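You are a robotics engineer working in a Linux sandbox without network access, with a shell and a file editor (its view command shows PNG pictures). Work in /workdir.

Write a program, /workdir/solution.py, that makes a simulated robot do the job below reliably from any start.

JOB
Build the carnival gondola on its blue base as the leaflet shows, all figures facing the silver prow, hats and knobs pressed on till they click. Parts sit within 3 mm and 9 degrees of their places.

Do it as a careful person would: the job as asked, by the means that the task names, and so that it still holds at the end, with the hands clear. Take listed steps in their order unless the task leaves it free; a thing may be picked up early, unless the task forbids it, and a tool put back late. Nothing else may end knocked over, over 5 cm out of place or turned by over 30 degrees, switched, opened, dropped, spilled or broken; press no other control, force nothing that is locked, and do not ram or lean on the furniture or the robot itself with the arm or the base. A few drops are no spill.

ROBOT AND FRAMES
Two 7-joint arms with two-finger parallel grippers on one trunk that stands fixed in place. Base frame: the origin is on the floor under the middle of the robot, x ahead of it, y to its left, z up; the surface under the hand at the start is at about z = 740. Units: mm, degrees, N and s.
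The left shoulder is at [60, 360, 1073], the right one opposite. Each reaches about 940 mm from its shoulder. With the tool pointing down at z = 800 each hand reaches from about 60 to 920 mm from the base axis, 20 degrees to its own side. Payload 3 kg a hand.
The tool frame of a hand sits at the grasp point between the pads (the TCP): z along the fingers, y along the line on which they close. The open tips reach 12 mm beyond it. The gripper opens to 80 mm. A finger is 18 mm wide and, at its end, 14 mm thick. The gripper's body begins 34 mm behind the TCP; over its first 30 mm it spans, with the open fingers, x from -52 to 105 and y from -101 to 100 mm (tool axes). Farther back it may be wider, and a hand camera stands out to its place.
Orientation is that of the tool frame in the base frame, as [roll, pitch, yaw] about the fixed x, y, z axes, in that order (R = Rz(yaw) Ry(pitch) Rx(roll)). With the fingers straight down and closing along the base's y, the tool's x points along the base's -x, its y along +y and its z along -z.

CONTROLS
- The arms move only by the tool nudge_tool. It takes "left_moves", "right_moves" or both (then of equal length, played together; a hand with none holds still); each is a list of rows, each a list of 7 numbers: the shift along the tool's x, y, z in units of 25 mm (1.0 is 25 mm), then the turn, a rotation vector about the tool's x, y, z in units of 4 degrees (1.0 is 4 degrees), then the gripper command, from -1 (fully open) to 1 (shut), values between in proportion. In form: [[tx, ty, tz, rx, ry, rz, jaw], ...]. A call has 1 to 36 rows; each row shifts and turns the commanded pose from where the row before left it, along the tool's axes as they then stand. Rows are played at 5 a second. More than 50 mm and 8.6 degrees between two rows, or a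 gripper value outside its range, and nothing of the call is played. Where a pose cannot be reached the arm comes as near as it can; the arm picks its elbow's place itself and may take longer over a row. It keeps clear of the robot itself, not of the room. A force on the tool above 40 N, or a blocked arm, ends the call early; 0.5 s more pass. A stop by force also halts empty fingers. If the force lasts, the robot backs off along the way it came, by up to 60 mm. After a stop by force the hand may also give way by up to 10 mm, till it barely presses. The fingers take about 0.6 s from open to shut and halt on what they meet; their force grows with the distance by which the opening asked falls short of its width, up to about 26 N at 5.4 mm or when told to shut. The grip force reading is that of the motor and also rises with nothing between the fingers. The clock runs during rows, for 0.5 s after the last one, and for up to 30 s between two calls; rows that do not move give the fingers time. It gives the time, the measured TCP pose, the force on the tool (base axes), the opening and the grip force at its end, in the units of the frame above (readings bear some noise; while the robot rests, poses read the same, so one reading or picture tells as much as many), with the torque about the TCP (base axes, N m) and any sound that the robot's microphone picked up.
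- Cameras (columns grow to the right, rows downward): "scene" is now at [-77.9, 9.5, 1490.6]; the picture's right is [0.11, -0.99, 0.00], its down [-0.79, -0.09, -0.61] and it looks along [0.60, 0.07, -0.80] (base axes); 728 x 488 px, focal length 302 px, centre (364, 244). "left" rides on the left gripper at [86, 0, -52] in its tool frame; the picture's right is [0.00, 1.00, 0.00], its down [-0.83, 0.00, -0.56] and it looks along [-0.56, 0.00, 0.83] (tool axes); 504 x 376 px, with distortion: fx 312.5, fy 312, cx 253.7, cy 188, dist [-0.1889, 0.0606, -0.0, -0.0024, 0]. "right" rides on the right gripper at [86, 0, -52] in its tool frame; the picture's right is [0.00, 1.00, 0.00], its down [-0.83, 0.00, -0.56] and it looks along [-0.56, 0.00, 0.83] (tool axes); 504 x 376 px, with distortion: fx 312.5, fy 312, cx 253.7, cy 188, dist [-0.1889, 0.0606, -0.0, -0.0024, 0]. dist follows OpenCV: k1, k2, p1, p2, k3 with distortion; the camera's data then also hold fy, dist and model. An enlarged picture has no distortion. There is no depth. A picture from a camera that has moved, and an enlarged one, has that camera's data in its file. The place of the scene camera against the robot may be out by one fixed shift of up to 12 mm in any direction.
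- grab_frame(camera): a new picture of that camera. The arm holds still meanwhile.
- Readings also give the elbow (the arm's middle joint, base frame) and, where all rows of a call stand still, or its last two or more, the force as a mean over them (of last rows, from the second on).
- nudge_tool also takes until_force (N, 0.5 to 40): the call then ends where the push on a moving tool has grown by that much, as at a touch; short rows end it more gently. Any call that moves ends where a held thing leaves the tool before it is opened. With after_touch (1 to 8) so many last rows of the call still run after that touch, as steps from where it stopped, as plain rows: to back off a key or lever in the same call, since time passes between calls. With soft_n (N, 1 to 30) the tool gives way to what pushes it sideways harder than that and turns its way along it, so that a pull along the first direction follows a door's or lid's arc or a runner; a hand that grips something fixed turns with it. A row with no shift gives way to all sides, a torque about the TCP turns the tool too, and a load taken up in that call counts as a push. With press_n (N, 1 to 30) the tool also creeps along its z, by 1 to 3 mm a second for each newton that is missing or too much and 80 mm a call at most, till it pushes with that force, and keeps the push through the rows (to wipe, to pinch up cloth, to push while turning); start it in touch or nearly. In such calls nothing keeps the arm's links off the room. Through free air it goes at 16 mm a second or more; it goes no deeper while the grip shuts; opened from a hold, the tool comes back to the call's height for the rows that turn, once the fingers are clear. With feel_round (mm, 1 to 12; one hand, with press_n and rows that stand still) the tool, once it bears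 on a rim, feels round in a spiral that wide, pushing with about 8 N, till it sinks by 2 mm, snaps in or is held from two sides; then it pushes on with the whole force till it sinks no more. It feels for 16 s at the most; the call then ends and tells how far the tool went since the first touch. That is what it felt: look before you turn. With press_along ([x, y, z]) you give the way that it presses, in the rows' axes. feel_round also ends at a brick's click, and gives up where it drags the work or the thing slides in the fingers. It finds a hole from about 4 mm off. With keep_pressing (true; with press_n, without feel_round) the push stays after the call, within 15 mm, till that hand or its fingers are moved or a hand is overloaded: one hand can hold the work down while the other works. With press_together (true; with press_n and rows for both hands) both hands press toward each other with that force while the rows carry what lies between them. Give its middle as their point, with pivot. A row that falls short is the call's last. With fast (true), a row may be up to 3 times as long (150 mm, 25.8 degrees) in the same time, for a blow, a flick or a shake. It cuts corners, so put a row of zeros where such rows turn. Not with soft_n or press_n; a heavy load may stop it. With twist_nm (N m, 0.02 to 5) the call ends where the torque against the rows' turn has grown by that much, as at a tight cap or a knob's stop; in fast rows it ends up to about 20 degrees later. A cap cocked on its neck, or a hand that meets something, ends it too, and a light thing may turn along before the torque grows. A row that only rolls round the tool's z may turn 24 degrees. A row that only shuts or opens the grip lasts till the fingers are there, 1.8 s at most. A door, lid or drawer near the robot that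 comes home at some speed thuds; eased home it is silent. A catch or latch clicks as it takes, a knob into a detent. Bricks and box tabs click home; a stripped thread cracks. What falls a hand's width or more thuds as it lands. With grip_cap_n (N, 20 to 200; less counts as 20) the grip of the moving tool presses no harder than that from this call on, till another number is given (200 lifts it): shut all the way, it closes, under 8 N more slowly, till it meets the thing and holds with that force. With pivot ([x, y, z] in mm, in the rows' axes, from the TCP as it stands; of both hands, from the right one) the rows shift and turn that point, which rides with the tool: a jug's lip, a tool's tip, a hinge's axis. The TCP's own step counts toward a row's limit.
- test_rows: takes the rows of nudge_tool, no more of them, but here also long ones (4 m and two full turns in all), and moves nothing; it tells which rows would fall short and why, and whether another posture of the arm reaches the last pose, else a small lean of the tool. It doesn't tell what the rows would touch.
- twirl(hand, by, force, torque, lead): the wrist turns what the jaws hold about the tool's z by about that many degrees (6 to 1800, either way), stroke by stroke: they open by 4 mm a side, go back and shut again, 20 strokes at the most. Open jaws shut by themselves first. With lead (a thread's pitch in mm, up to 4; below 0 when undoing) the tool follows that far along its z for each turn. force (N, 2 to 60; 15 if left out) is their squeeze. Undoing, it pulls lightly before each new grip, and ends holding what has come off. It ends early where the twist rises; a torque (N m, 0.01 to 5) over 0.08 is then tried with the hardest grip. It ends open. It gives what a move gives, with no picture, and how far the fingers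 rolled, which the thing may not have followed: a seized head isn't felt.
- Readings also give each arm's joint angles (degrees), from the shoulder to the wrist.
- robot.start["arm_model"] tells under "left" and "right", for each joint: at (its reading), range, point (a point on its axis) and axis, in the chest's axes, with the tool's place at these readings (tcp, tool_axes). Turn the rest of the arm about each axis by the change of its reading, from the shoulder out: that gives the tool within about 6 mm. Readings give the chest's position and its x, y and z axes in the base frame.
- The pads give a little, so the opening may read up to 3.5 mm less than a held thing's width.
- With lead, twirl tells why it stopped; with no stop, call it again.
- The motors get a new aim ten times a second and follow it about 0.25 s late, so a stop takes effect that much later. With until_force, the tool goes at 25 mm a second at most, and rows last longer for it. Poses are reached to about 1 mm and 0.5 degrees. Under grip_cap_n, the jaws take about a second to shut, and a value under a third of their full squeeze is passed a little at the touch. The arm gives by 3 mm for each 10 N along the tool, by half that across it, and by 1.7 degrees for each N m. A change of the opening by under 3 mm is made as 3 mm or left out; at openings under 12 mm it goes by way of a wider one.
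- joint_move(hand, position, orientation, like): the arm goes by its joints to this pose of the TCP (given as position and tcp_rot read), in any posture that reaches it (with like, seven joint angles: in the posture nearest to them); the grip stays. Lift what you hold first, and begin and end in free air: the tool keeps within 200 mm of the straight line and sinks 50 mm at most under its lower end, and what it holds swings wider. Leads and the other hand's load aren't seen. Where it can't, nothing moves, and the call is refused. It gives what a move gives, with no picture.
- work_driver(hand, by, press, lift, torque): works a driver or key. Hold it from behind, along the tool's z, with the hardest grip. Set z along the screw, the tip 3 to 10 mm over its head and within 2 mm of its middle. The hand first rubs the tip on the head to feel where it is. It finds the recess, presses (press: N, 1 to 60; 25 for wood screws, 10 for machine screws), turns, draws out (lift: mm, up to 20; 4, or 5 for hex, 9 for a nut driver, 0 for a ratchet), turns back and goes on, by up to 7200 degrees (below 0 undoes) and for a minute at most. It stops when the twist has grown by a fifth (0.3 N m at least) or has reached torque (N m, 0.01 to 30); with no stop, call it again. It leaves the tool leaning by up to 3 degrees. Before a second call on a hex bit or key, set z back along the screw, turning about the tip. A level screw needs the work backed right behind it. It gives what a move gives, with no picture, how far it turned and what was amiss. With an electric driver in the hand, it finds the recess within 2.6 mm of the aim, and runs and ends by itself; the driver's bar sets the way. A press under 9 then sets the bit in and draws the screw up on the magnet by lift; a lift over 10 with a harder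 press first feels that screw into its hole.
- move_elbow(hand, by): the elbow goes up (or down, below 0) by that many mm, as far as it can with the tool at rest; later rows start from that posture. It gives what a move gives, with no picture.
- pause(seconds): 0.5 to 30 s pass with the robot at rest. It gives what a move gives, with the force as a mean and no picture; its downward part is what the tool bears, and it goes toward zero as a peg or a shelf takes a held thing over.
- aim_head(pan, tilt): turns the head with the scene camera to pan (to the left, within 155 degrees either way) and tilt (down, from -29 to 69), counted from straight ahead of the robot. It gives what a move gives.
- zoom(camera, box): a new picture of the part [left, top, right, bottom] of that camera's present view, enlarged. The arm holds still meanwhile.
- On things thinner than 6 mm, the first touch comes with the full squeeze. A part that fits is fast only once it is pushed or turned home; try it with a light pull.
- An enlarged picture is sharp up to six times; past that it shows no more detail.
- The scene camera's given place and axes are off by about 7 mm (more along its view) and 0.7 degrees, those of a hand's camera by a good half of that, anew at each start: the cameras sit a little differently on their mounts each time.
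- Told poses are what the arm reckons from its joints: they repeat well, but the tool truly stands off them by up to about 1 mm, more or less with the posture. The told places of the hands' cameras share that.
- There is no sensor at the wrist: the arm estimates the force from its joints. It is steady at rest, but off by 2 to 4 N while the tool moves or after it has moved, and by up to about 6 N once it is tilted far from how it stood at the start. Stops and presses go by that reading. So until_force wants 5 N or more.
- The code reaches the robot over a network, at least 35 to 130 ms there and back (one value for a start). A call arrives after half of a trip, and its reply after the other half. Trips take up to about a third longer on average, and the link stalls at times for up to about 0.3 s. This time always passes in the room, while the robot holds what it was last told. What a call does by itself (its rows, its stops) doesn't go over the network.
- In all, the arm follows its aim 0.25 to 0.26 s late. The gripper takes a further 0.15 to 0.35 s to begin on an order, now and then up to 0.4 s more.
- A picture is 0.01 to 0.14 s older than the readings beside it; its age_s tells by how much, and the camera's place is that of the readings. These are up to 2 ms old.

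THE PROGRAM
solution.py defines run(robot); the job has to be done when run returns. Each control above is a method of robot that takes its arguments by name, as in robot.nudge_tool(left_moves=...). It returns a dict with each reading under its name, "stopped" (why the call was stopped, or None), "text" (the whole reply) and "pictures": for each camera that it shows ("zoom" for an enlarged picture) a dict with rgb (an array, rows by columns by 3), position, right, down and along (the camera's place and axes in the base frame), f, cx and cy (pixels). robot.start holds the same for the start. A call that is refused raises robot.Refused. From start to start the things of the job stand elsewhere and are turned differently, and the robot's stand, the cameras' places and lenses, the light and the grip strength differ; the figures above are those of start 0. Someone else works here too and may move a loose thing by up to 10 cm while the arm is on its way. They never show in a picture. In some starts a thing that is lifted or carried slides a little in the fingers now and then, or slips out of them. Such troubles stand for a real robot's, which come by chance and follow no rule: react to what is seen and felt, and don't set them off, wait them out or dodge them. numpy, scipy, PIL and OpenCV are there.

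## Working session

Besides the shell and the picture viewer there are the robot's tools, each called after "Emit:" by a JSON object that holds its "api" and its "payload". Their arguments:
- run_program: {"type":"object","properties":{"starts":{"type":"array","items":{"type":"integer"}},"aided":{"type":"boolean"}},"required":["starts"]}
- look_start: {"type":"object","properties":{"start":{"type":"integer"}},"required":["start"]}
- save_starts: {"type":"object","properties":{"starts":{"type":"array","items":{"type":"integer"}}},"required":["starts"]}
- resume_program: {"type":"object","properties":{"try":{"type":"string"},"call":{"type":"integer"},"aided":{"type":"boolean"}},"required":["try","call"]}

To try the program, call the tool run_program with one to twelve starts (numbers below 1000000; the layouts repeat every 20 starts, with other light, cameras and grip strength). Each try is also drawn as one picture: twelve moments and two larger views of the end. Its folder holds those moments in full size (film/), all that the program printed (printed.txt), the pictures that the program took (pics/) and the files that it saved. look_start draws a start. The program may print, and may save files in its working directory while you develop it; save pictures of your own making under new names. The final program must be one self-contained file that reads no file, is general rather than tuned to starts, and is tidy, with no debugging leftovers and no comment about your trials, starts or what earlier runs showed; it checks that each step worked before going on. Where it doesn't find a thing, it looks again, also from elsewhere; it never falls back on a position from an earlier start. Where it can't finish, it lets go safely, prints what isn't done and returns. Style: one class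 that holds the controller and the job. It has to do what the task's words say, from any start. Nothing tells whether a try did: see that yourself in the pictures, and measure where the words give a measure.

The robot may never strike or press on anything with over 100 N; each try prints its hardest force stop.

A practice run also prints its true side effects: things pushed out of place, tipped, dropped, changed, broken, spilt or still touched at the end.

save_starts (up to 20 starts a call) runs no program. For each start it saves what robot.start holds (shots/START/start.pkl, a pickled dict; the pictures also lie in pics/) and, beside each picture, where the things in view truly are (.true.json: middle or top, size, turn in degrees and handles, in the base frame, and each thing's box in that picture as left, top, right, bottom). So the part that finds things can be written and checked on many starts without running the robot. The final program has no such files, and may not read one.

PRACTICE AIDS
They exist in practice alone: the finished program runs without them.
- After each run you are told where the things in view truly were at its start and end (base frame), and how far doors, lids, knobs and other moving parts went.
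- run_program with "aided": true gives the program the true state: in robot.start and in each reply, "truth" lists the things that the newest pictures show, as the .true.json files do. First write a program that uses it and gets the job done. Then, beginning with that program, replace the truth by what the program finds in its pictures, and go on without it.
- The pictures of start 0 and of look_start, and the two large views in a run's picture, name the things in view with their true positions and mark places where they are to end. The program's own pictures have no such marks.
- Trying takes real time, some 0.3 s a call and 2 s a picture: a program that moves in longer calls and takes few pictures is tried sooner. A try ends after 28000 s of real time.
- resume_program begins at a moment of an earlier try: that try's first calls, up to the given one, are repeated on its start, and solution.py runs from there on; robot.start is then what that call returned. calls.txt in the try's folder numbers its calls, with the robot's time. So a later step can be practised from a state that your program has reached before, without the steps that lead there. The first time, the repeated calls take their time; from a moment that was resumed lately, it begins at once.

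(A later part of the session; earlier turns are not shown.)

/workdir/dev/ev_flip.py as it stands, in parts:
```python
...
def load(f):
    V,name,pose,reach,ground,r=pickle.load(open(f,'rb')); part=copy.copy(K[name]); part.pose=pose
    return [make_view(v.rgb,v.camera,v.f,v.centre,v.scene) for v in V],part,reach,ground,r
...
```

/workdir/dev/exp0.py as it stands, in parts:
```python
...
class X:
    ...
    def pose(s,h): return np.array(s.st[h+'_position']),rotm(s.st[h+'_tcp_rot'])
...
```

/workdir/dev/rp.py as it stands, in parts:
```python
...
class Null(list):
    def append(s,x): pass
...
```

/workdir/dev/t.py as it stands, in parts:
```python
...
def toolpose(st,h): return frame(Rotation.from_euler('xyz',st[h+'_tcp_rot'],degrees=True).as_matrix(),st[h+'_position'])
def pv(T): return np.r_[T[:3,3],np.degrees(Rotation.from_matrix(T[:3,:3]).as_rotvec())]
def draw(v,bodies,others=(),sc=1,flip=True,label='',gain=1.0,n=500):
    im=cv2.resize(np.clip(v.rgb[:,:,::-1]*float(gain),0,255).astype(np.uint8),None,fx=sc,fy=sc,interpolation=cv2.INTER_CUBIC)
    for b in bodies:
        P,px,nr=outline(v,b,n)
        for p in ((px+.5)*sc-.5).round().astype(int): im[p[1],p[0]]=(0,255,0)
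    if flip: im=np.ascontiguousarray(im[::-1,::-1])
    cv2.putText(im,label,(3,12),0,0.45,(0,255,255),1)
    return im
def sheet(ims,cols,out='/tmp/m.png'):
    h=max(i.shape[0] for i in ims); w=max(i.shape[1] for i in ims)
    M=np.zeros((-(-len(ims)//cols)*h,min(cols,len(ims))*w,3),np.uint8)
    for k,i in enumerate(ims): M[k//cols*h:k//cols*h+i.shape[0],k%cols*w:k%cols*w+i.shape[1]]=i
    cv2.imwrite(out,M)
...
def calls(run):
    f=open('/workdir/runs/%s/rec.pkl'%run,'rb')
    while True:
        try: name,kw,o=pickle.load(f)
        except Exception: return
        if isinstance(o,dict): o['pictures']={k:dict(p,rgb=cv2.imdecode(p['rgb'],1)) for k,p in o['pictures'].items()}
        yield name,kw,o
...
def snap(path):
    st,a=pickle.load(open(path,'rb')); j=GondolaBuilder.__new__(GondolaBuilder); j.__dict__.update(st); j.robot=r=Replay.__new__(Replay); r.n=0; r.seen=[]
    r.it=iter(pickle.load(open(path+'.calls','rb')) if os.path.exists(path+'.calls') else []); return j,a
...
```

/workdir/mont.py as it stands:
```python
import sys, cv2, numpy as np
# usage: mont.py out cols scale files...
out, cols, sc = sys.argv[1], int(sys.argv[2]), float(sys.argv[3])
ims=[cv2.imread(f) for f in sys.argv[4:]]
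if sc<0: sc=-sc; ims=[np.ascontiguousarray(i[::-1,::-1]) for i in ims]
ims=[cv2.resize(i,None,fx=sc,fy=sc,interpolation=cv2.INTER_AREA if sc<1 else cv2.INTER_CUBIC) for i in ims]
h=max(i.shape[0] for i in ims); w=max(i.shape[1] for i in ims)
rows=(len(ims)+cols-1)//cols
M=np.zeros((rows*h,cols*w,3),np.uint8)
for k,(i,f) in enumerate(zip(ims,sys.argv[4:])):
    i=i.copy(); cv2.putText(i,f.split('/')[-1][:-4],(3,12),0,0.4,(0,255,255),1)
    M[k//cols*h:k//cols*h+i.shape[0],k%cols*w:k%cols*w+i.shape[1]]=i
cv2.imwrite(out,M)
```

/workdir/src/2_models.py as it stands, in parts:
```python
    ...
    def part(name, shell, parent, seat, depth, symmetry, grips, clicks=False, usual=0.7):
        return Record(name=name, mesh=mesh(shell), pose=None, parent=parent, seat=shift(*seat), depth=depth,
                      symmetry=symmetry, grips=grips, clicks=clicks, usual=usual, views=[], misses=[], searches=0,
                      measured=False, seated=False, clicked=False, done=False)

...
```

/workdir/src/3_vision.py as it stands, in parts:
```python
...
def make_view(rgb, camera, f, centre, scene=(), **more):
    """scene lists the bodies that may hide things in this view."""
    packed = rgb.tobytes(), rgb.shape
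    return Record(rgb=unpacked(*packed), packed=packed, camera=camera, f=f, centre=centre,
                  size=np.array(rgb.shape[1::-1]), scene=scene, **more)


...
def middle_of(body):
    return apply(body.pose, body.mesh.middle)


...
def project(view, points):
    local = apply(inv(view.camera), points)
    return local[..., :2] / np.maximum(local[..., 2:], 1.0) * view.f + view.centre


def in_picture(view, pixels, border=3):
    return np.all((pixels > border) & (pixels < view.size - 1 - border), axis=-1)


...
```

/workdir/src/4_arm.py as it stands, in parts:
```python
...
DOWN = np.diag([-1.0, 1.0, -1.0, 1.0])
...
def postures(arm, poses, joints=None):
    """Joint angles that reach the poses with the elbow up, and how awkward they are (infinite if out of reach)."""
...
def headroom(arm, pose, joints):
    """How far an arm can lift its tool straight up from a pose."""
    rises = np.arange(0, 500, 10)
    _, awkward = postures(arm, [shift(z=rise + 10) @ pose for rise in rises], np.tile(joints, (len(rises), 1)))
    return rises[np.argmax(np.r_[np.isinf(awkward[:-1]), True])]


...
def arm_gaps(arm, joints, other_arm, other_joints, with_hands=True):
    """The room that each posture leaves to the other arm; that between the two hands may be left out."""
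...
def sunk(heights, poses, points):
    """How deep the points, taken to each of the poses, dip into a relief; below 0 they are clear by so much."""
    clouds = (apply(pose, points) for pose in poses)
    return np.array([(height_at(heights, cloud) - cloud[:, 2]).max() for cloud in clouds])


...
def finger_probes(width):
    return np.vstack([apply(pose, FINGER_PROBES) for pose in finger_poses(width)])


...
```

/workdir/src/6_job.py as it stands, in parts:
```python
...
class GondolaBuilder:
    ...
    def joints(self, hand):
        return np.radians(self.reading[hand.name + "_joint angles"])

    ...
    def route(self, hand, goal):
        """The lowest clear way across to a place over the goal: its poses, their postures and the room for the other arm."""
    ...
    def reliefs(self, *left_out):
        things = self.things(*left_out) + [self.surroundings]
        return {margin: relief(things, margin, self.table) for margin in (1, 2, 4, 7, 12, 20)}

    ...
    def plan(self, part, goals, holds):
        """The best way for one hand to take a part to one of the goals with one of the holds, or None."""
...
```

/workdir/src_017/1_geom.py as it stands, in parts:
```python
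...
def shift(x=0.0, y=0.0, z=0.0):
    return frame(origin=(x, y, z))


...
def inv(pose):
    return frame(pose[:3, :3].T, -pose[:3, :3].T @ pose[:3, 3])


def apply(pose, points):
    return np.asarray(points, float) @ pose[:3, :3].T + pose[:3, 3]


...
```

```bash
cd /workdir && python mont.py /tmp/m.png 2 1 runs/026_start116/show/053_firstknob.png runs/026_start116/show/054_firstknob.png runs/026_start116/show/056_firstknob.png runs/026_start116/show/076_secondknob.png; cat /tmp/rp119.txt /tmp/rp116.txt; ls /tmp/snap/026_start119 | tail -30 | tr '\n' ' '; cat src/2_models.py
```

```text
0672_choose_firstknob.pkl 0672_travel_right.pkl 0684_choose_firstknob.pkl 0685_travel_right.pkl 0692_choose_firstknob.pkl 0693_travel_right.pkl 0700_choose_firstknob.pkl 0701_travel_right.pkl 0708_choose_firstknob.pkl 0709_choose_secondknob.pkl 0709_travel_right.pkl 0769_choose_firstknob.pkl 0770_travel_right.pkl 0781_choose_firstknob.pkl 0782_travel_right.pkl 0788_choose_firstknob.pkl 0788_travel_right.pkl 0794_choose_firstknob.pkl 0794_travel_right.pkl 0806_choose_firstknob.pkl 0807_travel_right.pkl 0814_choose_firstknob.pkl 0815_travel_right.pkl 0822_choose_firstknob.pkl 0823_travel_right.pkl 0835_choose_firstknob.pkl 0836_travel_right.pkl log.txt recog show # ------------------------------------------------------------------------------------------- parts


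def ball(radius, z, low, high, paint):
    return lathe([(radius * np.cos(a), z + radius * np.sin(a)) for a in np.radians(np.linspace(low, high, 8))], paint)


def square_peg(low, x):
    return post([(6, 6, low), (6, 6, low + 8.5), (4, 4, low + 10)], "wood", x)


def round_peg(radius, low, high, x=0.0, y=0.0):
    return lathe([(radius, low), (radius, high - 1.5), (radius - 1, high)], "wood", x, y)


def tabbed(length, outline, paint):
    """A plate with a chamfered tab at its foot."""
    return (plate([(-length / 2, 1.5), (length / 2, 1.5)] + outline, 4, paint)
            + post([(length - 2, 2, 0), (length, 4, 1.49)], paint))


def base_shell():
    holes = [circle(5.75, 0, -35, 47), circle(5.75, 0, 40, 47), oblong(16.4, 4.5, 0, -140, -46)]
    return (block(350, 130, -16, 0, "water") + sum(map(opening, holes), [])
            + round_peg(3, 0, 8, -72, -8) + round_peg(4.5, 0, 8, 72, -8))


def board_shell():
    """The board with the strips that hold the base and with the holders, in the frame of the base."""
    shell = block(820, 320, -27, -16, "wood", 0, -75)
    for side in (-1, 1):
        shell += block(120, 10, -16, -10, "wood", 0, 71 * side) + block(10, 80, -16, -10, "wood", 181 * side)
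    return shell + sum((block(38, 22, -16, 1, "wood", x, y) for x, y in HOLDERS.values()), [])


def hull_shell():
    stations = [0, 30, 60, 88, 110, 128, 141, 150]
    beams = [24.9, 24.6, 22.9, 19.4, 15.1, 10.4, 6.2, 2.9]
    decks = [24, 24.2, 25.6, 28.7, 32.5, 36.6, 40.2, 43]
    keels = [0, 0, 0, 0, 4.7, 13.8, 22.9, 30.5]

    def section(x, floor=None):
        beam, deck, keel = (np.interp(abs(x), stations, values) for values in (beams, decks, keels))
        well = 17 if abs(x) < 55 else 0.6 * beam
        side = [(0.72 * beam, keel), (beam + 0.55, deck - 1), (beam, deck), (well, deck), (well, floor or deck)]
        return [(x, y, z) for y, z in side] + [(x, -y, z) for y, z in side[::-1]]

    def mouth(length, width, x):
        return opening([(u, v, np.interp(abs(u), stations, decks)) for u, v, _ in oblong(length, width, 0, x)])

    def paint(point):
        return "trim" if abs(point[1]) > np.interp(abs(point[0]), stations, beams) + 0.1 else "black"

    ends = [52] + stations[2:]
    sections = ([section(-x) for x in ends[::-1]] + [section(x, 8) for x in (-52, -30, 0, 30, 52)]
                + [section(x) for x in ends])
    return (loft(sections, paint) + mouth(14.5, 4.5, -119) + mouth(14.5, 4.5, 119) + mouth(6.6, 6.6, 85)
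            + block(24, 24, 24, 31, "red", -80) + square_peg(31, -80) + block(4, 34, 8, 14, "black", -19)
            + cap(oblong(69, 34, 8.02, 17.5), "red") + square_peg(8, 28))


def comb_shell():
    teeth = [(x, z + 5 * k) for k in range(6) for x, z in ((9, 22), (19, 22.6), (19, 25), (9, 25))]
    return tabbed(14, [(7, 14), *teeth, (10, 53), (24, 55), (25, 64), (19, 72), (8, 76), (-2, 74), (-6, 68), (0, 63),
                       (1, 56), (0, 47), (-8, 46), (-8, 43.5), (0, 42), (-1, 26), (-7, 14)], "silver")


def curl_shell():
    def spoke(degrees):
        return np.array([np.cos(np.radians(degrees)), np.sin(np.radians(degrees))])

    def spiral(degrees, out):
        share = (180 - degrees) / 270
        return [1.5, 43.9] + (11.05 - 2.55 * share - 1.25 * share ** 2 + out) * spoke(degrees)

    turns = np.linspace(160, -80, 13)
    return tabbed(14, [(7, 14), (1.25, 22.8), (-6.9, 43.8), *(spiral(a, -2.87) for a in turns),
                       *(spiral(-80, 0) + 2.87 * spoke(a) for a in (145, 190, 235)),
                       *(spiral(a, 2.87) for a in turns[::-1]), (-12.5, 43), (-5.55, 24.8), (-7, 14)], "gold")


def oar_shell():
    return tabbed(16, [(8, 13), (9, 13), (21, 35.2), (60.3, 81.1), (60.6, 83.8), (58.6, 86), (55.7, 85), (17.7, 40.6),
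                       (16.6, 40.6), (-9, 13), (-8, 13)], "oak")


def seat_shell():
    return (post([(28, 31.3, 0), (30, 33.3, 1.3), (30, 33.3, 12)], "red") + square_peg(12, 3)
            + block(5.7, 32.9, 12, 40.2, "red", -12.2) + block(5.8, 33.4, 40.2, 42.7, "gold", -12.2))


def lantern_shell():
    return (post([(4, 4, 0), (6, 6, 1.5), (6, 6, 27)], "gold")
            + lathe([(6.8, 27), (6.8, 28.3), (6.5, 28.3), (6.5, 40.2), (7.45, 40.2), (7.45, 41.8), (1.3, 47.6)], "gold"))


def figure_shell(dress, mask, crown):
    def band(low, high, start, end, paint):
        rings = [[apply(shift(z=37) @ turn(z=a) @ turn(y=-rise), [radius, 0, 0])
                  for radius, way in ((8.9, 1), (8.4, -1)) for a in np.linspace(start, end, 11)[::way]]
                 for rise in np.linspace(low, high, 1 + round((high - low) / 16))]
        return loft(rings, paint)

    shell = lathe([(9.3, 0), (10, 1), (9.93, 13), (8.8, 24), (7.3, 27.9), (4.5, 30)], dress)
    for y in (-3.25, 3.25):
        shell += placed(shift(0, y, 38.4) @ turn(y=90), loft([circle(1, z, sides=8) for z in (7.4, 8.5)], "black"))
    return (shell + ball(8.55, 37, -60, 61, "skin") + band(-38, 50.3, 80, 280, "hair")
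            + (band(-9.5, 26.6, -70, 70, mask) if mask else []) + crown)


def straw_hat_shell():
    return lathe([(13, 0), (13, 1.5), (7.5, 1.5), (7.5, 4.85), (7.5, 9.3), (6.9, 10)],
                 lambda point: "red" if 2 < point[2] < 4.85 else "straw") + socket(circle(3.3, 0))


def black_hat_shell():
    brim = [apply(turn(z=corner) @ shift(13.4) @ turn(z=a), [2.4, 0, 0])
            for corner in (0, 120, 240) for a in (-60, -20, 20, 60)]
    return (loft([brim, brim + 5 * UP], "black") + lathe([(6.45, 5), (6.45, 8.9), (4.95, 10.9)], "black")
            + socket(circle(3.3, 0)))


def pole_shell(stripes):
    def paint(point):
        return "bare" if point[2] < 15 else stripes if point[2] < 104 else "white"

    return lathe([(4.5, 0), (5.5, 1.5), (5.5, 14), (5.5, 104.5)], paint) + round_peg(2.2, 104.5, 110)


def knob_shell():
    return (lathe([(5.95, 0), (6.95, 1), (6.95, 9), (5.5, 12.4), (2.5, 15), (0.6, 17.9)], "gold")
            + socket(circle(3.3, 0)))


def finger_shell():
    """One finger, with its pad on the plane y = 0."""
    def sections(rows):
        return [oblong(2 * half, outer - inner, z, 0, (inner + outer) / 2) for half, inner, outer, z in rows]

    return (loft(sections([(8.8, -0.05, 9.39, -5.02), (8.61, -0.05, 9.48, 10.28)]), "black")
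            + loft(sections([(10.48, 17.39, 25.11, -22), (8.8, 7.76, 15.43, -5.02), (8.8, 9.4, 14.34, -5.01),
                             (8.61, 9.49, 14.26, 10.28)]), "white")
            + loft(sections([(8.5, 0, 14, 10.3), (6.5, 0, 14, 12)]), "plain")
            + loft(sections([(10.5, 17.4, 26, -34), (10.5, 17.4, 26, -22.1)]), "plain"))


def palm_shell():
    """The gripper's body with its camera and the wrist's last link."""
    return (block(40, 202, -100, -34, "plain") + block(62, 64, -107, -88, "plain")
            + block(26, 32, -80, -45, "plain", -39) + block(60, 14, -95, -64, "plain", 55)
            + placed(shift(92.5, 0, -64.5) @ turn(y=-34), block(25, 25, -12.5, 12.5, "plain"))
            + lathe([(46, -200), (46, -107)], "plain") + block(50, 190, -145, -105, "plain"))


def surroundings_shell():
    """Room that the arms leave to the wall and to other people's work beyond the holders."""
    return (block(2000, 60, -27, 700, "plain", 0, 490) + block(600, 260, -27, 75, "plain", 625, 338)
            + block(220, 230, -27, 20, "plain", 550, 95) + block(300, 500, -27, 70, "plain", 810, -40))


def leaflet_shell():
    """The stand, and on it the sheet with its drawing from above."""
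    sheet = cap(oblong(298, 420, 1, 149), "white") + cap(oblong(52, 137, 2, 48, -126.5), "water")
    return plate([(0, 0), (193, 0), (143, 265), (141, 265)], 420, "plain") + placed(turn(y=-62), sheet)


def grip(point, width, ways, lean, slack=6.0, cost=0.0):
    """Where the middle of the pads goes on a part and how thick it is there. The fingers close level, in one
    of these ways (degrees about z; None for any); the tool may lean so far about that line and sit so much higher."""
    return Record(point=point, width=width, ways=ways, lean=lean, slack=slack, cost=cost)


def kit():
    """The parts in the leaflet's order, each with its seat on its parent, the depth to which it goes in
    and the number of turns about z that look the same."""
    def part(name, shell, parent, seat, depth, symmetry, grips, clicks=False, usual=0.7):
        return Record(name=name, mesh=mesh(shell), pose=None, parent=parent, seat=shift(*seat), depth=depth,
                      symmetry=symmetry, grips=grips, clicks=clicks, usual=usual, views=[], misses=[], searches=0,
                      measured=False, seated=False, clicked=False, done=False)

    def jersey(point):
        return "red stripes" if point[2] > 13 else "white"

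    across, along = (0, 180), (90, 270)
    beam = [grip((x, 0, 19), 50, across, 15, 3, abs(x) / 10) for x in (0, -15, 15, -30, 30)]
    shaft = [grip((x, 0, z), 4, across, 60, 4, x / 40) for x, z in ((7, 24), (27, 49), (38, 61), (49, 73))]
    backrest = [grip((-12.2, 0, 33), 5.7, along, 90, 4), grip((-12.2, 0, 31), 33, across, 90, 4, 0.3),
                grip((-7, 0, 31), 33, across, 90, 7, 1.0)]
    head = [grip((0, 0, 37), 17, None, 90, 4)]
    stem = [grip((0, 0, 85), 11, None, 90, 9)]
    drum = [grip((0, 0, 5.5), 14, None, 90, 7.5)]
    brim = [grip(apply(turn(z=way), (3.3, 0, 9)), 25, (way + 90, way + 270), 0, 3) for way in (0, 120, 240)]
    spike, bun = round_peg(2.2, 44.5, 49.8), ball(3.96, 46.05, -25, 85, "hair")
    return [
        part("hull", hull_shell(), "base", (0, -8, 0), 8, 1, beam, usual=0.52),
        part("curl", curl_shell(), "hull", (-119, 0, 22), 14, 1, [grip((0.5, 0, 46), 4, across, 45)]),
        part("comb", comb_shell(), "hull", (119, 0, 22), 14, 1, [grip((10, 0, 65.5), 4, across, 45, 4)]),
        part("seat", seat_shell(), "hull", (-36.9, 0, 8), 17, 1, backrest),
        part("lantern", lantern_shell(), "hull", (85, 0, 17), 12, 4, [grip((0, 0, 35), 14, None, 90, 7)]),
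        part("gondolier", figure_shell(jersey, None, spike), "hull", (-80, 0, 31), 10, 1, head),
        part("lady", figure_shell("pink", "gold", bun), "seat", (3, 0, 12), 10, 1, head),
        part("gentleman", figure_shell("purple", "white", spike), "hull", (28, 0, 8), 10, 1, head),
        part("straw hat", straw_hat_shell(), "gondolier", (0, 0, 44), 6, ROUND,
             [grip((0, 0, 11), 15, None, 0, 3.5)], True),
        part("black hat", black_hat_shell(), "gentleman", (0, 0, 44), 6, 3, brim, True),
        part("oar", oar_shell(), "base", (-140, -46, -12), 12, 1, shaft),
        part("red pole", pole_shell("red stripes"), "base", (-35, 47, -12.5), 12.5, ROUND, stem, usual=0.57),
        part("blue pole", pole_shell("blue stripes"), "base", (40, 47, -12.5), 12.5, ROUND, stem, usual=0.57),
        part("first knob", knob_shell(), "red pole", (0, 0, 104.5), 5.5, ROUND, drum, True),
        part("second knob", knob_shell(), "blue pole", (0, 0, 104.5), 5.5, ROUND, drum, True),
    ]


ROUND = 24
HOLDERS = {"curl": (240, -10), "comb": (240, 50), "oar": (232, -70), "lantern": (300, 50), "red pole": (345, 0),
           "blue pole": (345, -65)}
FINGER, PALM = mesh(finger_shell(), 3), mesh(palm_shell(), 10)
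```

View /tmp/m.png

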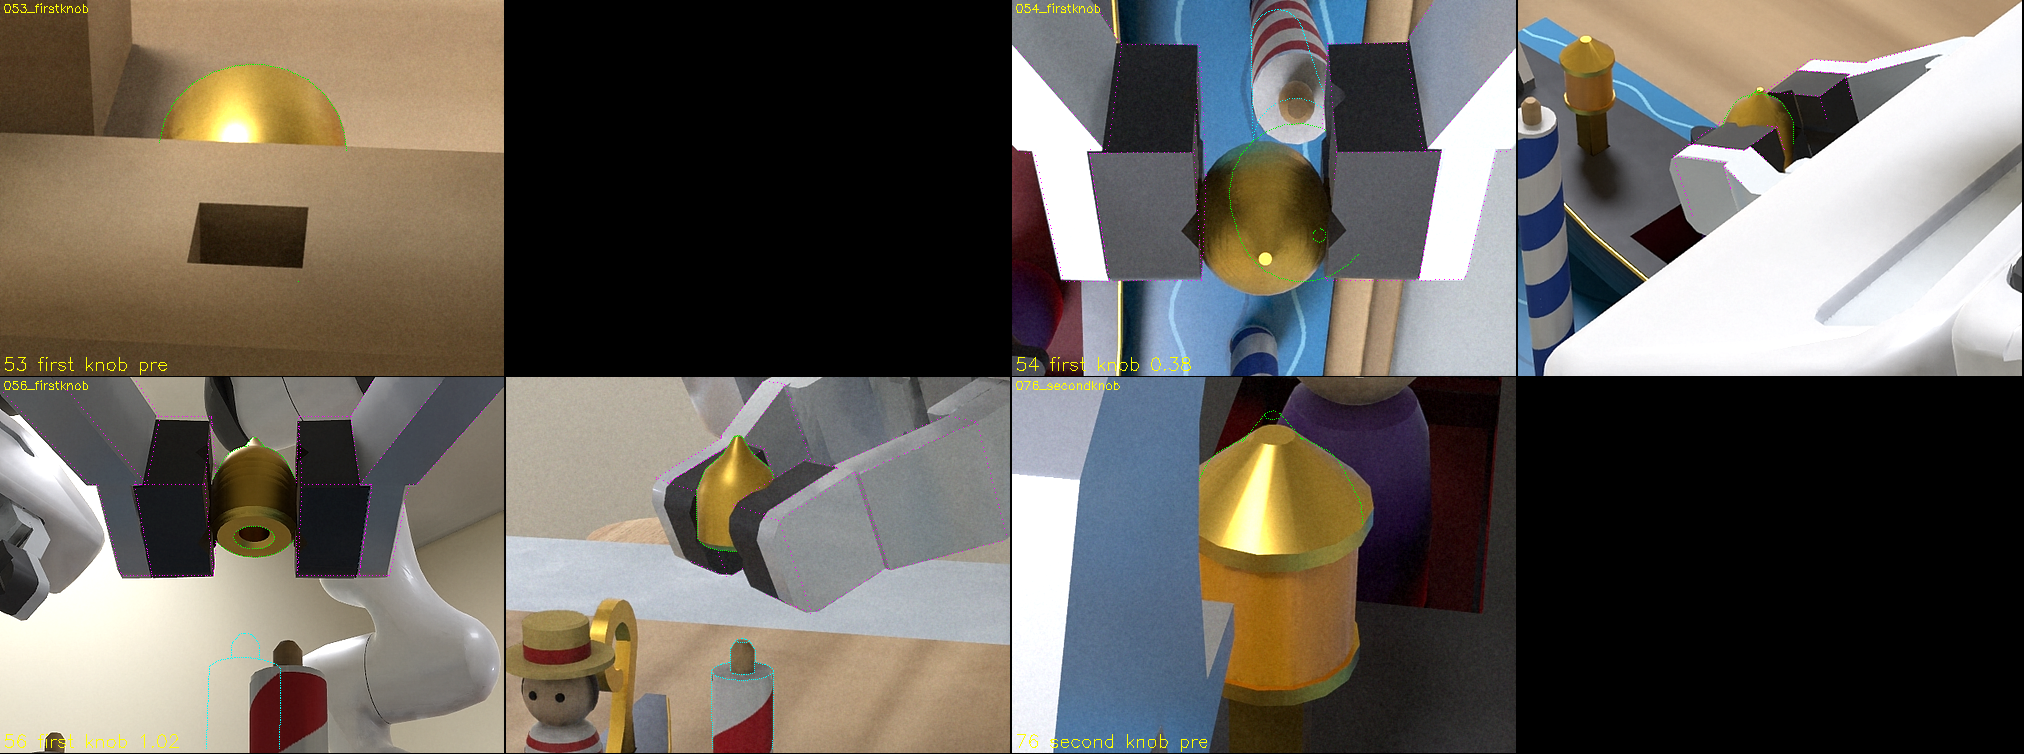

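```bash
cd /workdir && cat /tmp/rp119.txt /tmp/rp116.txt; ls /tmp/snap/026_start116 | grep -i knob | head -12 | tr '\n' ' '; ls /tmp/snap/026_start119 | grep travel | head -2; cat > /tmp/a.py <<'E'
import os
os.environ['OMP_NUM_THREADS']=os.environ['OPENBLAS_NUM_THREADS']='1'
exec(open('/workdir/dev/t.py').read())
j,(h,goal)=snap(sorted(glob.glob('/tmp/snap/026_start119/*travel*'))[0])
print(pv(goal),goal[:3,2],'from',h.aim[:3,3],np.degrees(j.joints(h)).round())
(end,),(aw,)=postures(h.arm,[goal]); print(np.degrees(end).round(),aw, np.degrees(h.arm.limits).round().tolist())
for dz in (-40,-30,-20,-10,0,10,20,40,60):
    (e,),(a,)=postures(h.arm,[shift(z=dz)@goal]); print(dz,np.degrees(e).round(),a)
print(headroom(h.arm,goal,end))
E
python /tmp/a.py
```

```text
log over at 1052 pause
0595_choose_firstknob.pkl 0595_pick_firstknob.pkl 0634_choose_firstknob.pkl 0634_pick_firstknob.pkl 0641_choose_firstknob.pkl 0641_pick_firstknob.pkl 0728_choose_firstknob.pkl 0728_pick_firstknob.pkl 0806_choose_firstknob.pkl 0806_pick_firstknob.pkl 0843_choose_secondknob.pkl 0843_pick_secondknob.pkl 0647_travel_right.pkl
0660_travel_right.pkl
[ 380.82 -366.32  794.21  -18.66  142.      6.24] [ 0.58  0.16 -0.8 ] from [580.41 -59.19 869.19] [ 28.  25.   2. 116.  -1.  39. -48.]
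[  96.  -61. -118.  177.   19.  -56.  -79.] inf [[-164.0, 164.0], [-99.0, 99.0], [-164.0, 164.0], [6.0, 174.0], [-164.0, 164.0], [-33.0, 179.0], [-209.0, 119.0]]
-40 [  13.   17.  -14.  161.  159.   36. -173.] inf
-30 [  95.  -70. -124.  174.   16.  -56.  -86.] inf
-20 [  96.  -67. -122.  175.   17.  -56.  -83.] inf
-10 [  96.  -64. -120.  176.   18.  -56.  -81.] inf
0 [  96.  -61. -118.  177.   19.  -56.  -79.] inf
10 [  96.  -58. -115.  178.   20.  -56.  -77.] inf
20 [  95.  -55. -113.  179.   21.  -56.  -74.] inf
40 [  92.  -49. -106.  181.   23.  -52.  -70.] inf
60 [ 85. -42. -96. 183.  26. -46. -66.] inf
0
```

```bash
cd /workdir && cat > /tmp/a.py <<'E'
import os
os.environ['OMP_NUM_THREADS']=os.environ['OPENBLAS_NUM_THREADS']='1'
exec(open('/workdir/dev/t.py').read())
j,(part,plan)=snap('/tmp/snap/026_start116/0595_pick_firstknob.pkl')
tool=part.pose@inv(plan.hold); B=inv(j.base.pose)
print(pv(j.base.pose),pv(B@tool),(B@tool)[:3,:3].T, apply(B,middle_of(part)))
inner=j.reliefs(part)
for m in (1,2,4,7): print(m,[round(float(sunk(inner[m],[tool],finger_probes(w))[0]),1) for w in (14,17,24,30,40)])
print([ (p.name,apply(B,middle_of(p))) for p in j.parts if not p.done])
ims=[]
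for i,(n,k,o) in enumerate(calls('026_start116')):
    if i in (602,603,604) : print(i,pv(B@toolpose(o,'right')),o['right_moment'],list(o['pictures']))
    if i in (602,603,604) and o['pictures']: ims.append(o['pictures']['right']['rgb'][::-1,::-1,::-1])
    if i>604: break
j,(part,plan)=snap('/tmp/snap/026_start116/0634_pick_firstknob.pkl')
rest=lambda h:shift(240,np.sign(h.arm.points[0,1])*660,j.table+340)@DOWN
for h in j.hands:
    r=j.route(h,rest(h)); print(h.name,h.aim[:3,3],r.crowded, arm_gaps(h.arm,np.vstack([np.linspace(a,b,8) for a,b in zip(r.joints,r.joints[1:])]),h.other.arm,j.joints(h.other)).round())
E
python /tmp/a.py; cat src/3_vision.py | sed -n 1,201p
```

```text
[533.34 -70.22 766.42  -0.    -0.   -90.03] [311.69  27.51  -1.43 109.65 119.53 -21.59] [[-0.08  0.92 -0.38]
 [ 1.    0.09  0.  ]
 [ 0.03 -0.38 -0.93]] [311.48  29.96  -9.22]
1 [1.1, -1.0, -1.0, -1.0, -1.0]
2 [5.2, 5.2, 1.1, -0.7, -1.0]
4 [9.2, 9.2, 5.2, 5.2, 3.2]
7 [15.2, 15.2, 13.2, 11.2, 11.2]
[('first knob', array([311.48,  29.96,  -9.22])), ('second knob', array([241.38,  28.74,  -9.06]))]
602 [311.46  27.63  -0.62 109.53 119.55 -21.79] [0.02, 0.01, 0.11] []
603 [316.96  28.03  -0.32 110.03 119.13 -21.59] [-0.04, 0.09, -0.08] []
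604 [311.86  27.83  39.28 109.18 119.39 -22.12] [0.15, 0.18, -0.12] []
left [ 721.94  103.77 1079.  ] True [ 27.  38.  49.  38.  12. -13. -36. -49. -49. -26. -10.   7.  28.  50.  72.  92.  92. 116. 140. 165. 175. 175. 175. 175.]
right [507.1  276.22 932.09] True [ 28.  14.   6.   7.  17.  36.  61.  88.  88.  99. 117. 141. 168. 195. 225. 256. 256. 267. 288. 301. 331. 369. 418. 477. 477. 473. 462. 450. 436. 421. 405. 387.]
# ------------------------------------------------------------------------------------------ vision
# A view is a picture with its camera. A body is a mesh with a pose.

TONES = np.array([[1 / 3, 1 / 3, 1 / 3], [1.0, -1.0, 0.0], [0.4, 0.4, -0.8]])  # brightness, redness, yellowness


def make_view(rgb, camera, f, centre, scene=(), **more):
    """scene lists the bodies that may hide things in this view."""
    packed = rgb.tobytes(), rgb.shape
    return Record(rgb=unpacked(*packed), packed=packed, camera=camera, f=f, centre=centre,
                  size=np.array(rgb.shape[1::-1]), scene=scene, **more)


def unpacked(data, shape):
    return np.frombuffer(data, np.uint8).reshape(shape)


@functools.lru_cache(8)
def tones_and_grain(packed):
    tones = cv2.transform(cv2.GaussianBlur(unpacked(*packed).astype(np.float32), (0, 0), 0.8), TONES)
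    return tones, np.median(np.linalg.norm(tones[::4, 2:] - tones[::4, :-2], axis=2)) / 2


def told_camera(picture):
    axes = np.transpose([picture["right"], picture["down"], picture["along"]])
    return frame(Rotation.from_matrix(axes).as_matrix(), picture["position"])


def body_at(body, pose):
    return Record(name=body.name, mesh=body.mesh, pose=pose)


def middle_of(body):
    return apply(body.pose, body.mesh.middle)


def around(body, margin):
    """Points that enclose a body with a margin."""
    return (apply(body.pose, body.mesh.corners)[:, None] + margin * np.r_[np.eye(3), -np.eye(3)]).reshape(-1, 3)


def project(view, points):
    local = apply(inv(view.camera), points)
    return local[..., :2] / np.maximum(local[..., 2:], 1.0) * view.f + view.centre


def in_picture(view, pixels, border=3):
    return np.all((pixels > border) & (pixels < view.size - 1 - border), axis=-1)


def on_level(view, pixels, z):
    """Where the rays through these pixels meet the level z."""
    flat = (np.asarray(pixels, float) - view.centre) / view.f
    rays = np.concatenate([flat, np.ones_like(flat[..., :1])], -1) @ view.camera[:3, :3].T
    return view.camera[:3, 3] + rays * (z - view.camera[2, 3]) / rays[..., 2:]


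def hidden(eye, points, bodies, depth=0.7):
    """Which of the points lie behind one of the bodies, as seen from the eye."""
    covered = np.zeros(len(points), bool)
    if not len(points):
        return covered
    ahead = unit(points.mean(0) - eye)
    across = unit(np.cross(ahead, [0.36, 0.8, 0.48]))
    axes = np.array([across, np.cross(ahead, across), ahead]).T
    local = (points - eye) @ axes
    spots = local[:, :2] / local[:, 2:]
    rays, reach = unit(local), np.linalg.norm(local, axis=1)
    for body in bodies:
        middle = (apply(body.pose, body.mesh.middle) - eye) @ axes
        nearest = rays * np.clip(rays @ middle, 0, reach)[:, None]
        asked = np.flatnonzero(~covered & (np.linalg.norm(nearest - middle, axis=1) < body.mesh.radius))
        if not len(asked):
            continue
        corners = (apply(body.pose, body.mesh.corners) - eye) @ axes
        nearness = 1 / np.maximum(corners[:, 2], 1.0)
        flat, nearness = (corners[:, :2] * nearness[:, None])[body.mesh.faces], nearness[body.mesh.faces]
        area = cross2(flat[:, 1] - flat[:, 0], flat[:, 2] - flat[:, 0])
        front = (area < -1e-12) & (nearness.max(1) < 1)
        flat, nearness, area = flat[front], nearness[front], area[front]
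        low, high, (x, y) = flat.min(1), flat.max(1), spots[asked].T[:, :, None]
        point, face = np.nonzero((x > low[:, 0]) & (x < high[:, 0]) & (y > low[:, 1]) & (y < high[:, 1]))
        point = asked[point]
        spokes = flat[face] - spots[point, None]
        shares = cross2(np.roll(spokes, -1, 1), np.roll(spokes, -2, 1)) / area[face, None]
        before = (shares * nearness[face]).sum(1) * (local[point, 2] - depth) > 1
        covered[point[before & (shares > 1e-4).all(1)]] = True
    return covered


def scene_with(scene, body):
    return [body] + [other for other in scene if other.name != body.name and other.pose is not None]


def outline(view, body, count):
    """Points on the edges of a body that the view should show, their pixels and the edges' normals there."""
    shape, eye = body.mesh, view.camera[:3, 3]
    sight = unit(apply(inv(body.pose), eye) - shape.corners[shape.faces[:, 0]])
    one, other = ((shape.normals * sight).sum(1) > 0)[shape.sides.T]
    drawn = np.all(shape.paints[shape.sides] != "plain", axis=1)
    ends = apply(body.pose, shape.corners[shape.edges[drawn & ((one != other) | (shape.sharp & one))]])
    spans = ends[:, 1] - ends[:, 0]
    lengths = np.linalg.norm(np.cross(spans, unit(ends.mean(1) - eye)), axis=1) + 1e-9
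    pixel = max(np.linalg.norm(middle_of(body) - eye) - shape.radius / 2, 80) / view.f
    marks = np.arange(pixel / 2, lengths.sum(), max(2 * pixel, lengths.sum() / 20000))
    edge = np.searchsorted(np.cumsum(lengths), marks)
    points = ends[edge, 1] - spans[edge] * ((np.cumsum(lengths)[edge] - marks) / lengths[edge])[:, None]
    keep = np.flatnonzero(in_picture(view, project(view, points)))
    keep = keep[np.linspace(0, len(keep) - 1, min(count, len(keep))).astype(int)]
    keep = keep[~hidden(eye, points[keep], scene_with(view.scene, body))]
    pixels = project(view, points[keep])
    tangents = unit(project(view, points[keep] + unit(spans[edge[keep]])) - pixels)
    return points[keep], pixels, tangents[:, ::-1] * [1, -1]


def nearest_edges(view, pixels, normals, reach):
    """How far along each normal the picture has an edge (pixels), and how clear it is (0 to 1)."""
    steps = np.arange(-np.ceil(reach) - 2, np.ceil(reach) + 2.5)
    tangents = normals[:, ::-1] * [1, -1]
    tones, grain = tones_and_grain(view.packed)
    strips = []
    for side in (-3, -1.5, 0, 1.5, 3):
        at = ((pixels + side * tangents)[:, None] + steps[:, None] * normals[:, None]).astype(np.float32)
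        strips.append(cv2.remap(tones, at, None, cv2.INTER_LINEAR, borderMode=cv2.BORDER_REPLICATE))
    profile = np.mean(strips, 0)
    slope = np.linalg.norm(profile[:, 2:] - profile[:, :-2], axis=2) / 2
    askew = np.linalg.norm(strips[3] - strips[1], axis=2)[:, 2:-2] / 3
    before, here, after = slope[:, :-2], slope[:, 1:-1], slope[:, 2:]
    strength = np.maximum(here - askew - 0.5 * grain, 0) * ((here >= before) & (here > after))
    clear = strength / (strength + 0.01 * (profile[:, 2:-2, 0] + 24))
    offsets = steps[2:-2] + np.clip(0.5 * (before - after) / np.minimum(before - 2 * here + after, -1e-9), -0.5, 0.5)
    best = np.argmax(clear * np.exp(-(offsets / reach) ** 2), axis=1)
    rows = np.arange(len(best))
    return offsets[rows, best], clear[rows, best]


def scale_at(view, point):
    """Pixels for each mm."""
    return view.f / apply(inv(view.camera), point)[..., 2]


def edge_equations(view, body, centre, reach):
    """Linear equations for the twist of a body about a centre that lays its edges on the picture's."""
    points, pixels, normals = outline(view, body, 400)
    if len(points) < 4:
        return np.zeros((0, 6)), np.zeros(0), np.zeros(0), 1.0
    scales = scale_at(view, points)
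    reach = max(reach * np.median(scales), 1.6)
    offsets, clear = nearest_edges(view, pixels, normals, reach)
    radial = ((pixels - view.centre) * normals).sum(1) / view.f
    pull = np.c_[normals, -radial] @ view.camera[:3, :3].T * scales[:, None]
    return np.c_[pull, np.cross(points - centre, pull)], offsets, clear, reach


def leeway(mm, degrees):
    """The expected error of a pose, along and about the base axes."""
    return np.r_[np.broadcast_to(mm, 3), np.radians(np.broadcast_to(degrees, 3))]


def fit(views, loose, stands=(), landmarks=lambda view: [], reaches=(2.0, 1.2, 0.7, 0.4, 0.25, 0.25)):
    """Moves bodies and cameras till the meshes lie on the edges in the views.

    loose lists (body, leeway). stands lists (views, leeway) for views whose cameras may move as one,
    and farther along their line of sight. landmarks gives the bodies in a view whose poses are sure.
    Edges are looked for within the reaches (mm).
    """
    bodies = [body for body, _ in loose]
    centre = middle_of((bodies + landmarks(views[0]))[0])
    slots = {id(view): len(loose) + k for k, (group, _) in enumerate(stands) for view in group}
    depths = [np.zeros(6)] * len(loose) + [np.r_[10 * unit(centre - group[0].camera[:3, 3]), 0, 0, 0] for group, _ in stands]
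    prior = block_diag(*(np.linalg.inv(np.diag(slack ** 2) + np.outer(depth, depth))
                         for (_, slack), depth in zip([*loose, *stands], depths)))
    sights = [(view, k, body) for view in views for k, body in enumerate(bodies + landmarks(view))]
    moved = np.zeros(len(prior))
    for reach in reaches:
        rows, offsets, trust, widths = [], [], [], []
        for view, k, body in sights:
            slopes, offset, clear, width = edge_equations(view, body, centre, reach)
            row = np.zeros((len(offset), len(prior) // 6, 6))
            if k < len(loose):
                row[:, k] = slopes
            if id(view) in slots:
                row[:, slots[id(view)]] = -slopes
            rows.append(row.reshape(len(offset), len(prior)))
            offsets.append(offset)
            trust.append(clear ** 2)
            widths.append(np.full(len(offset), width))
        rows, offsets, trust, widths = map(np.concatenate, (rows, offsets, trust, widths))
        step = np.zeros(len(prior))
        for narrowing in (1.0, 0.8, 0.6, 0.5, 0.5):
            weights = 0.5 * trust / (1 + ((offsets - rows @ step) / (narrowing * widths)) ** 2) ** 2
            information = rows.T @ (rows * weights[:, None]) + prior
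            step = np.linalg.solve(information, rows.T @ (weights * offsets) - prior @ moved)
        moved += step
        for (body, _), twist in zip(loose, step.reshape(-1, 6)):
            body.pose = twisted(body.pose, twist, centre)
        for view in views:
            if id(view) in slots:
                view.camera = twisted(view.camera, step.reshape(-1, 6)[slots[id(view)]], centre)
```

```bash
cd /workdir && cat > /tmp/a.py <<'E'
import os
os.environ['OMP_NUM_THREADS']=os.environ['OPENBLAS_NUM_THREADS']='1'
exec(open('/workdir/dev/t.py').read())
j,(part,plan)=snap('/tmp/snap/026_start116/0595_pick_firstknob.pkl')
H={h.name:h for h in j.hands}; ims=[]; P=apply(j.base.pose,[[320,39,1],[326,11,1]])
for i,(n,k,o) in enumerate(calls('026_start116')):
    if i>602: break
    if n=='zoom' and k['camera']!='scene':
        p=o['pictures']['zoom']; h=H[k['camera']]
        v=make_view(p['rgb'],toolpose(last,h.name)@h.mount,p['f'],np.array([p['cx'],p['cy']])-.5,[j.board])
        if in_picture(v,project(v,P),20).any(): ims.append(draw(v,[j.board],label=str(i),gain=1.2,n=1500))
    elif isinstance(o,dict) and 'left_position' in o: last=o
print(len(ims)); sheet(ims[-9:],3)
E
python /tmp/a.py
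```

```text
14
```

View /tmp/m.png

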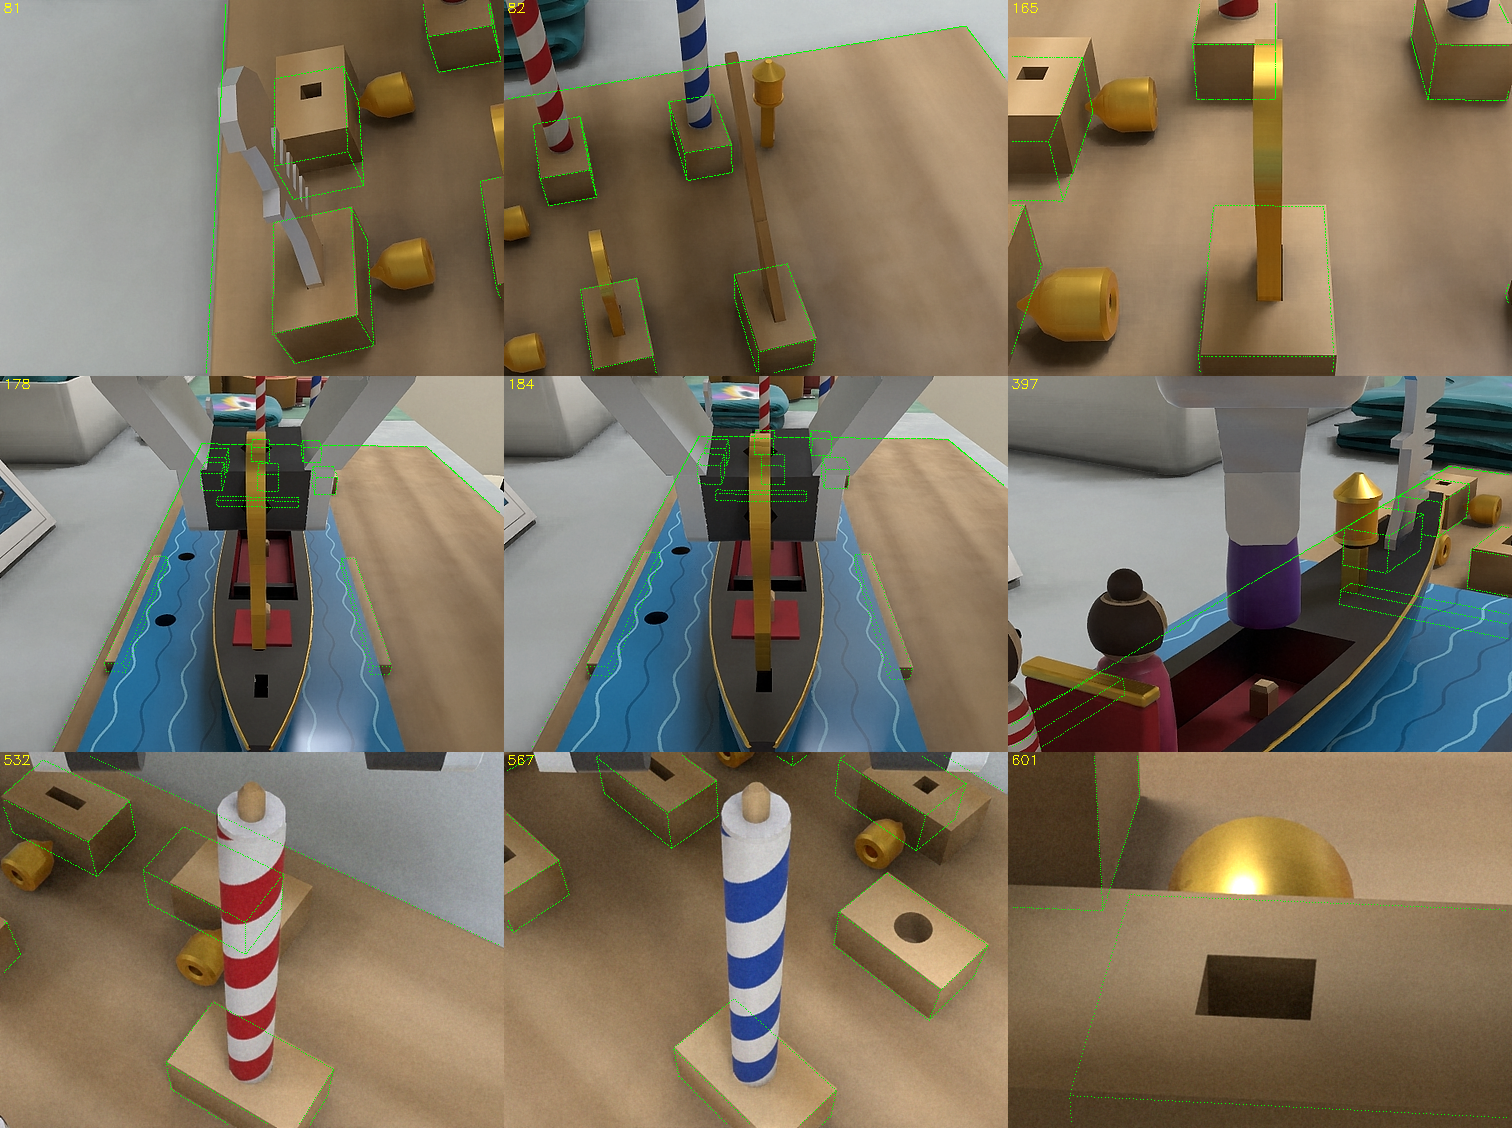

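```bash
cd /workdir && ls shots | tr '\n' ' '; cat > /tmp/a.py <<'E'
import json,glob,numpy as np
for k in range(20):
    T={}
    for f in glob.glob('/workdir/shots/%d/pics/*.true.json'%k)+glob.glob('/workdir/shots/%d/*.true.json'%k):
        d=json.load(open(f)); d=d if isinstance(d,list) else d.get('things',d)
        for t in d: T[t['name']+str(np.round(t.get('middle') or t.get('top')))]=t
    if k==0: print([(t) for t in T.values() if 'base' in t['name'] or 'lantern' in t['name']])
    b=[t for t in T.values() if 'base' in t['name']][0]; c=np.array(b.get('middle') or b.get('top'))
    o=[]
    for n in ('lantern','comb','curl','oar','red striped','blue striped','knob'):
        for t in T.values():
            if n in t['name'] and 'board' not in t['name']: p=np.array(t.get('middle') or t.get('top'))-c; o.append('%s %.0f %.0f %.0f'%(n[:4],-p[1],p[0],p[2]))
    print(k,' | '.join(o))
E
python /tmp/a.py | cut -c1-900
```

```text
0 1 10 11 12 13 14 15 16 17 18 19 2 3 4 5 6 7 8 9 AttributeError: 'NoneType' object has no attribute 'rint'

The above exception was the direct cause of the following exception:

Traceback (most recent call last):
  File "/tmp/a.py", line 6, in <module>
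    for t in d: T[t['name']+str(np.round(t.get('middle') or t.get('top')))]=t
                                ~~~~~~~~^^^^^^^^^^^^^^^^^^^^^^^^^^^^^^^^^
TypeError: loop of ufunc does not support argument 0 of type NoneType which has no callable rint method
```

```bash
cd /workdir && f=$(ls shots/16/pics/*scene*.true.json shots/16/*scene*.true.json 2>/dev/null| head -1); python -c "
import json;d=json.load(open('$f'));print(json.dumps(d)[:700])"
```

```text
{"time_s": 0.0, "things": [{"name": "gondola hull", "centre": [396.0, -70.0, 773.0], "size": [300.0, 50.0, 43.0], "yaw": -90.0, "tilt": 0, "foot_top_z": [751.0, 794.0], "box": [327, 260, 427, 277]}, {"name": "red seat", "centre": [659.0, 144.0, 761.0], "size": [30.0, 34.0, 43.0], "yaw": -64.0, "tilt": 0, "foot_top_z": [740.0, 783.0], "box": [307, 205, 319, 219]}, {"name": "pink lady figure", "centre": [327.0, -63.0, 776.0], "size": [20.0, 20.0, 50.0], "yaw": -6.0, "tilt": 0, "foot_top_z": [751.0, 801.0], "box": [373, 282, 380, 294]}, {"name": "purple gentleman figure", "centre": [364.0, 161.0, 776.0], "size": [20.0, 20.0, 50.0], "yaw": 153.0, "tilt": 0, "foot_top_z": [751.0, 801.0], "box": [
```

```bash
cd /workdir && sed -i "s/t.get('middle') or t.get('top')/t['centre']/g; s/b.get('middle') or b.get('top')/b['centre']/" /tmp/a.py && sed -i '/if k==0/d' /tmp/a.py && python /tmp/a.py | cut -c1-300
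```

```text
0 lant 303 131 1 | comb 250 50 30 | curl 241 -10 20 | oar 260 -70 34 | red  345 0 47 | blue 345 -65 47 | knob 338 125 -16Traceback (most recent call last):
  File "/tmp/a.py", line 7, in <module>
    b=[t for t in T.values() if 'base' in t['name']][0]; c=np.array(b['centre'])
      ~~~~~~~~~~~~~~~~~~~~~~~~~~~~~~~~~~~~~~~~~~~~~~^^^
IndexError: list index out of range
```

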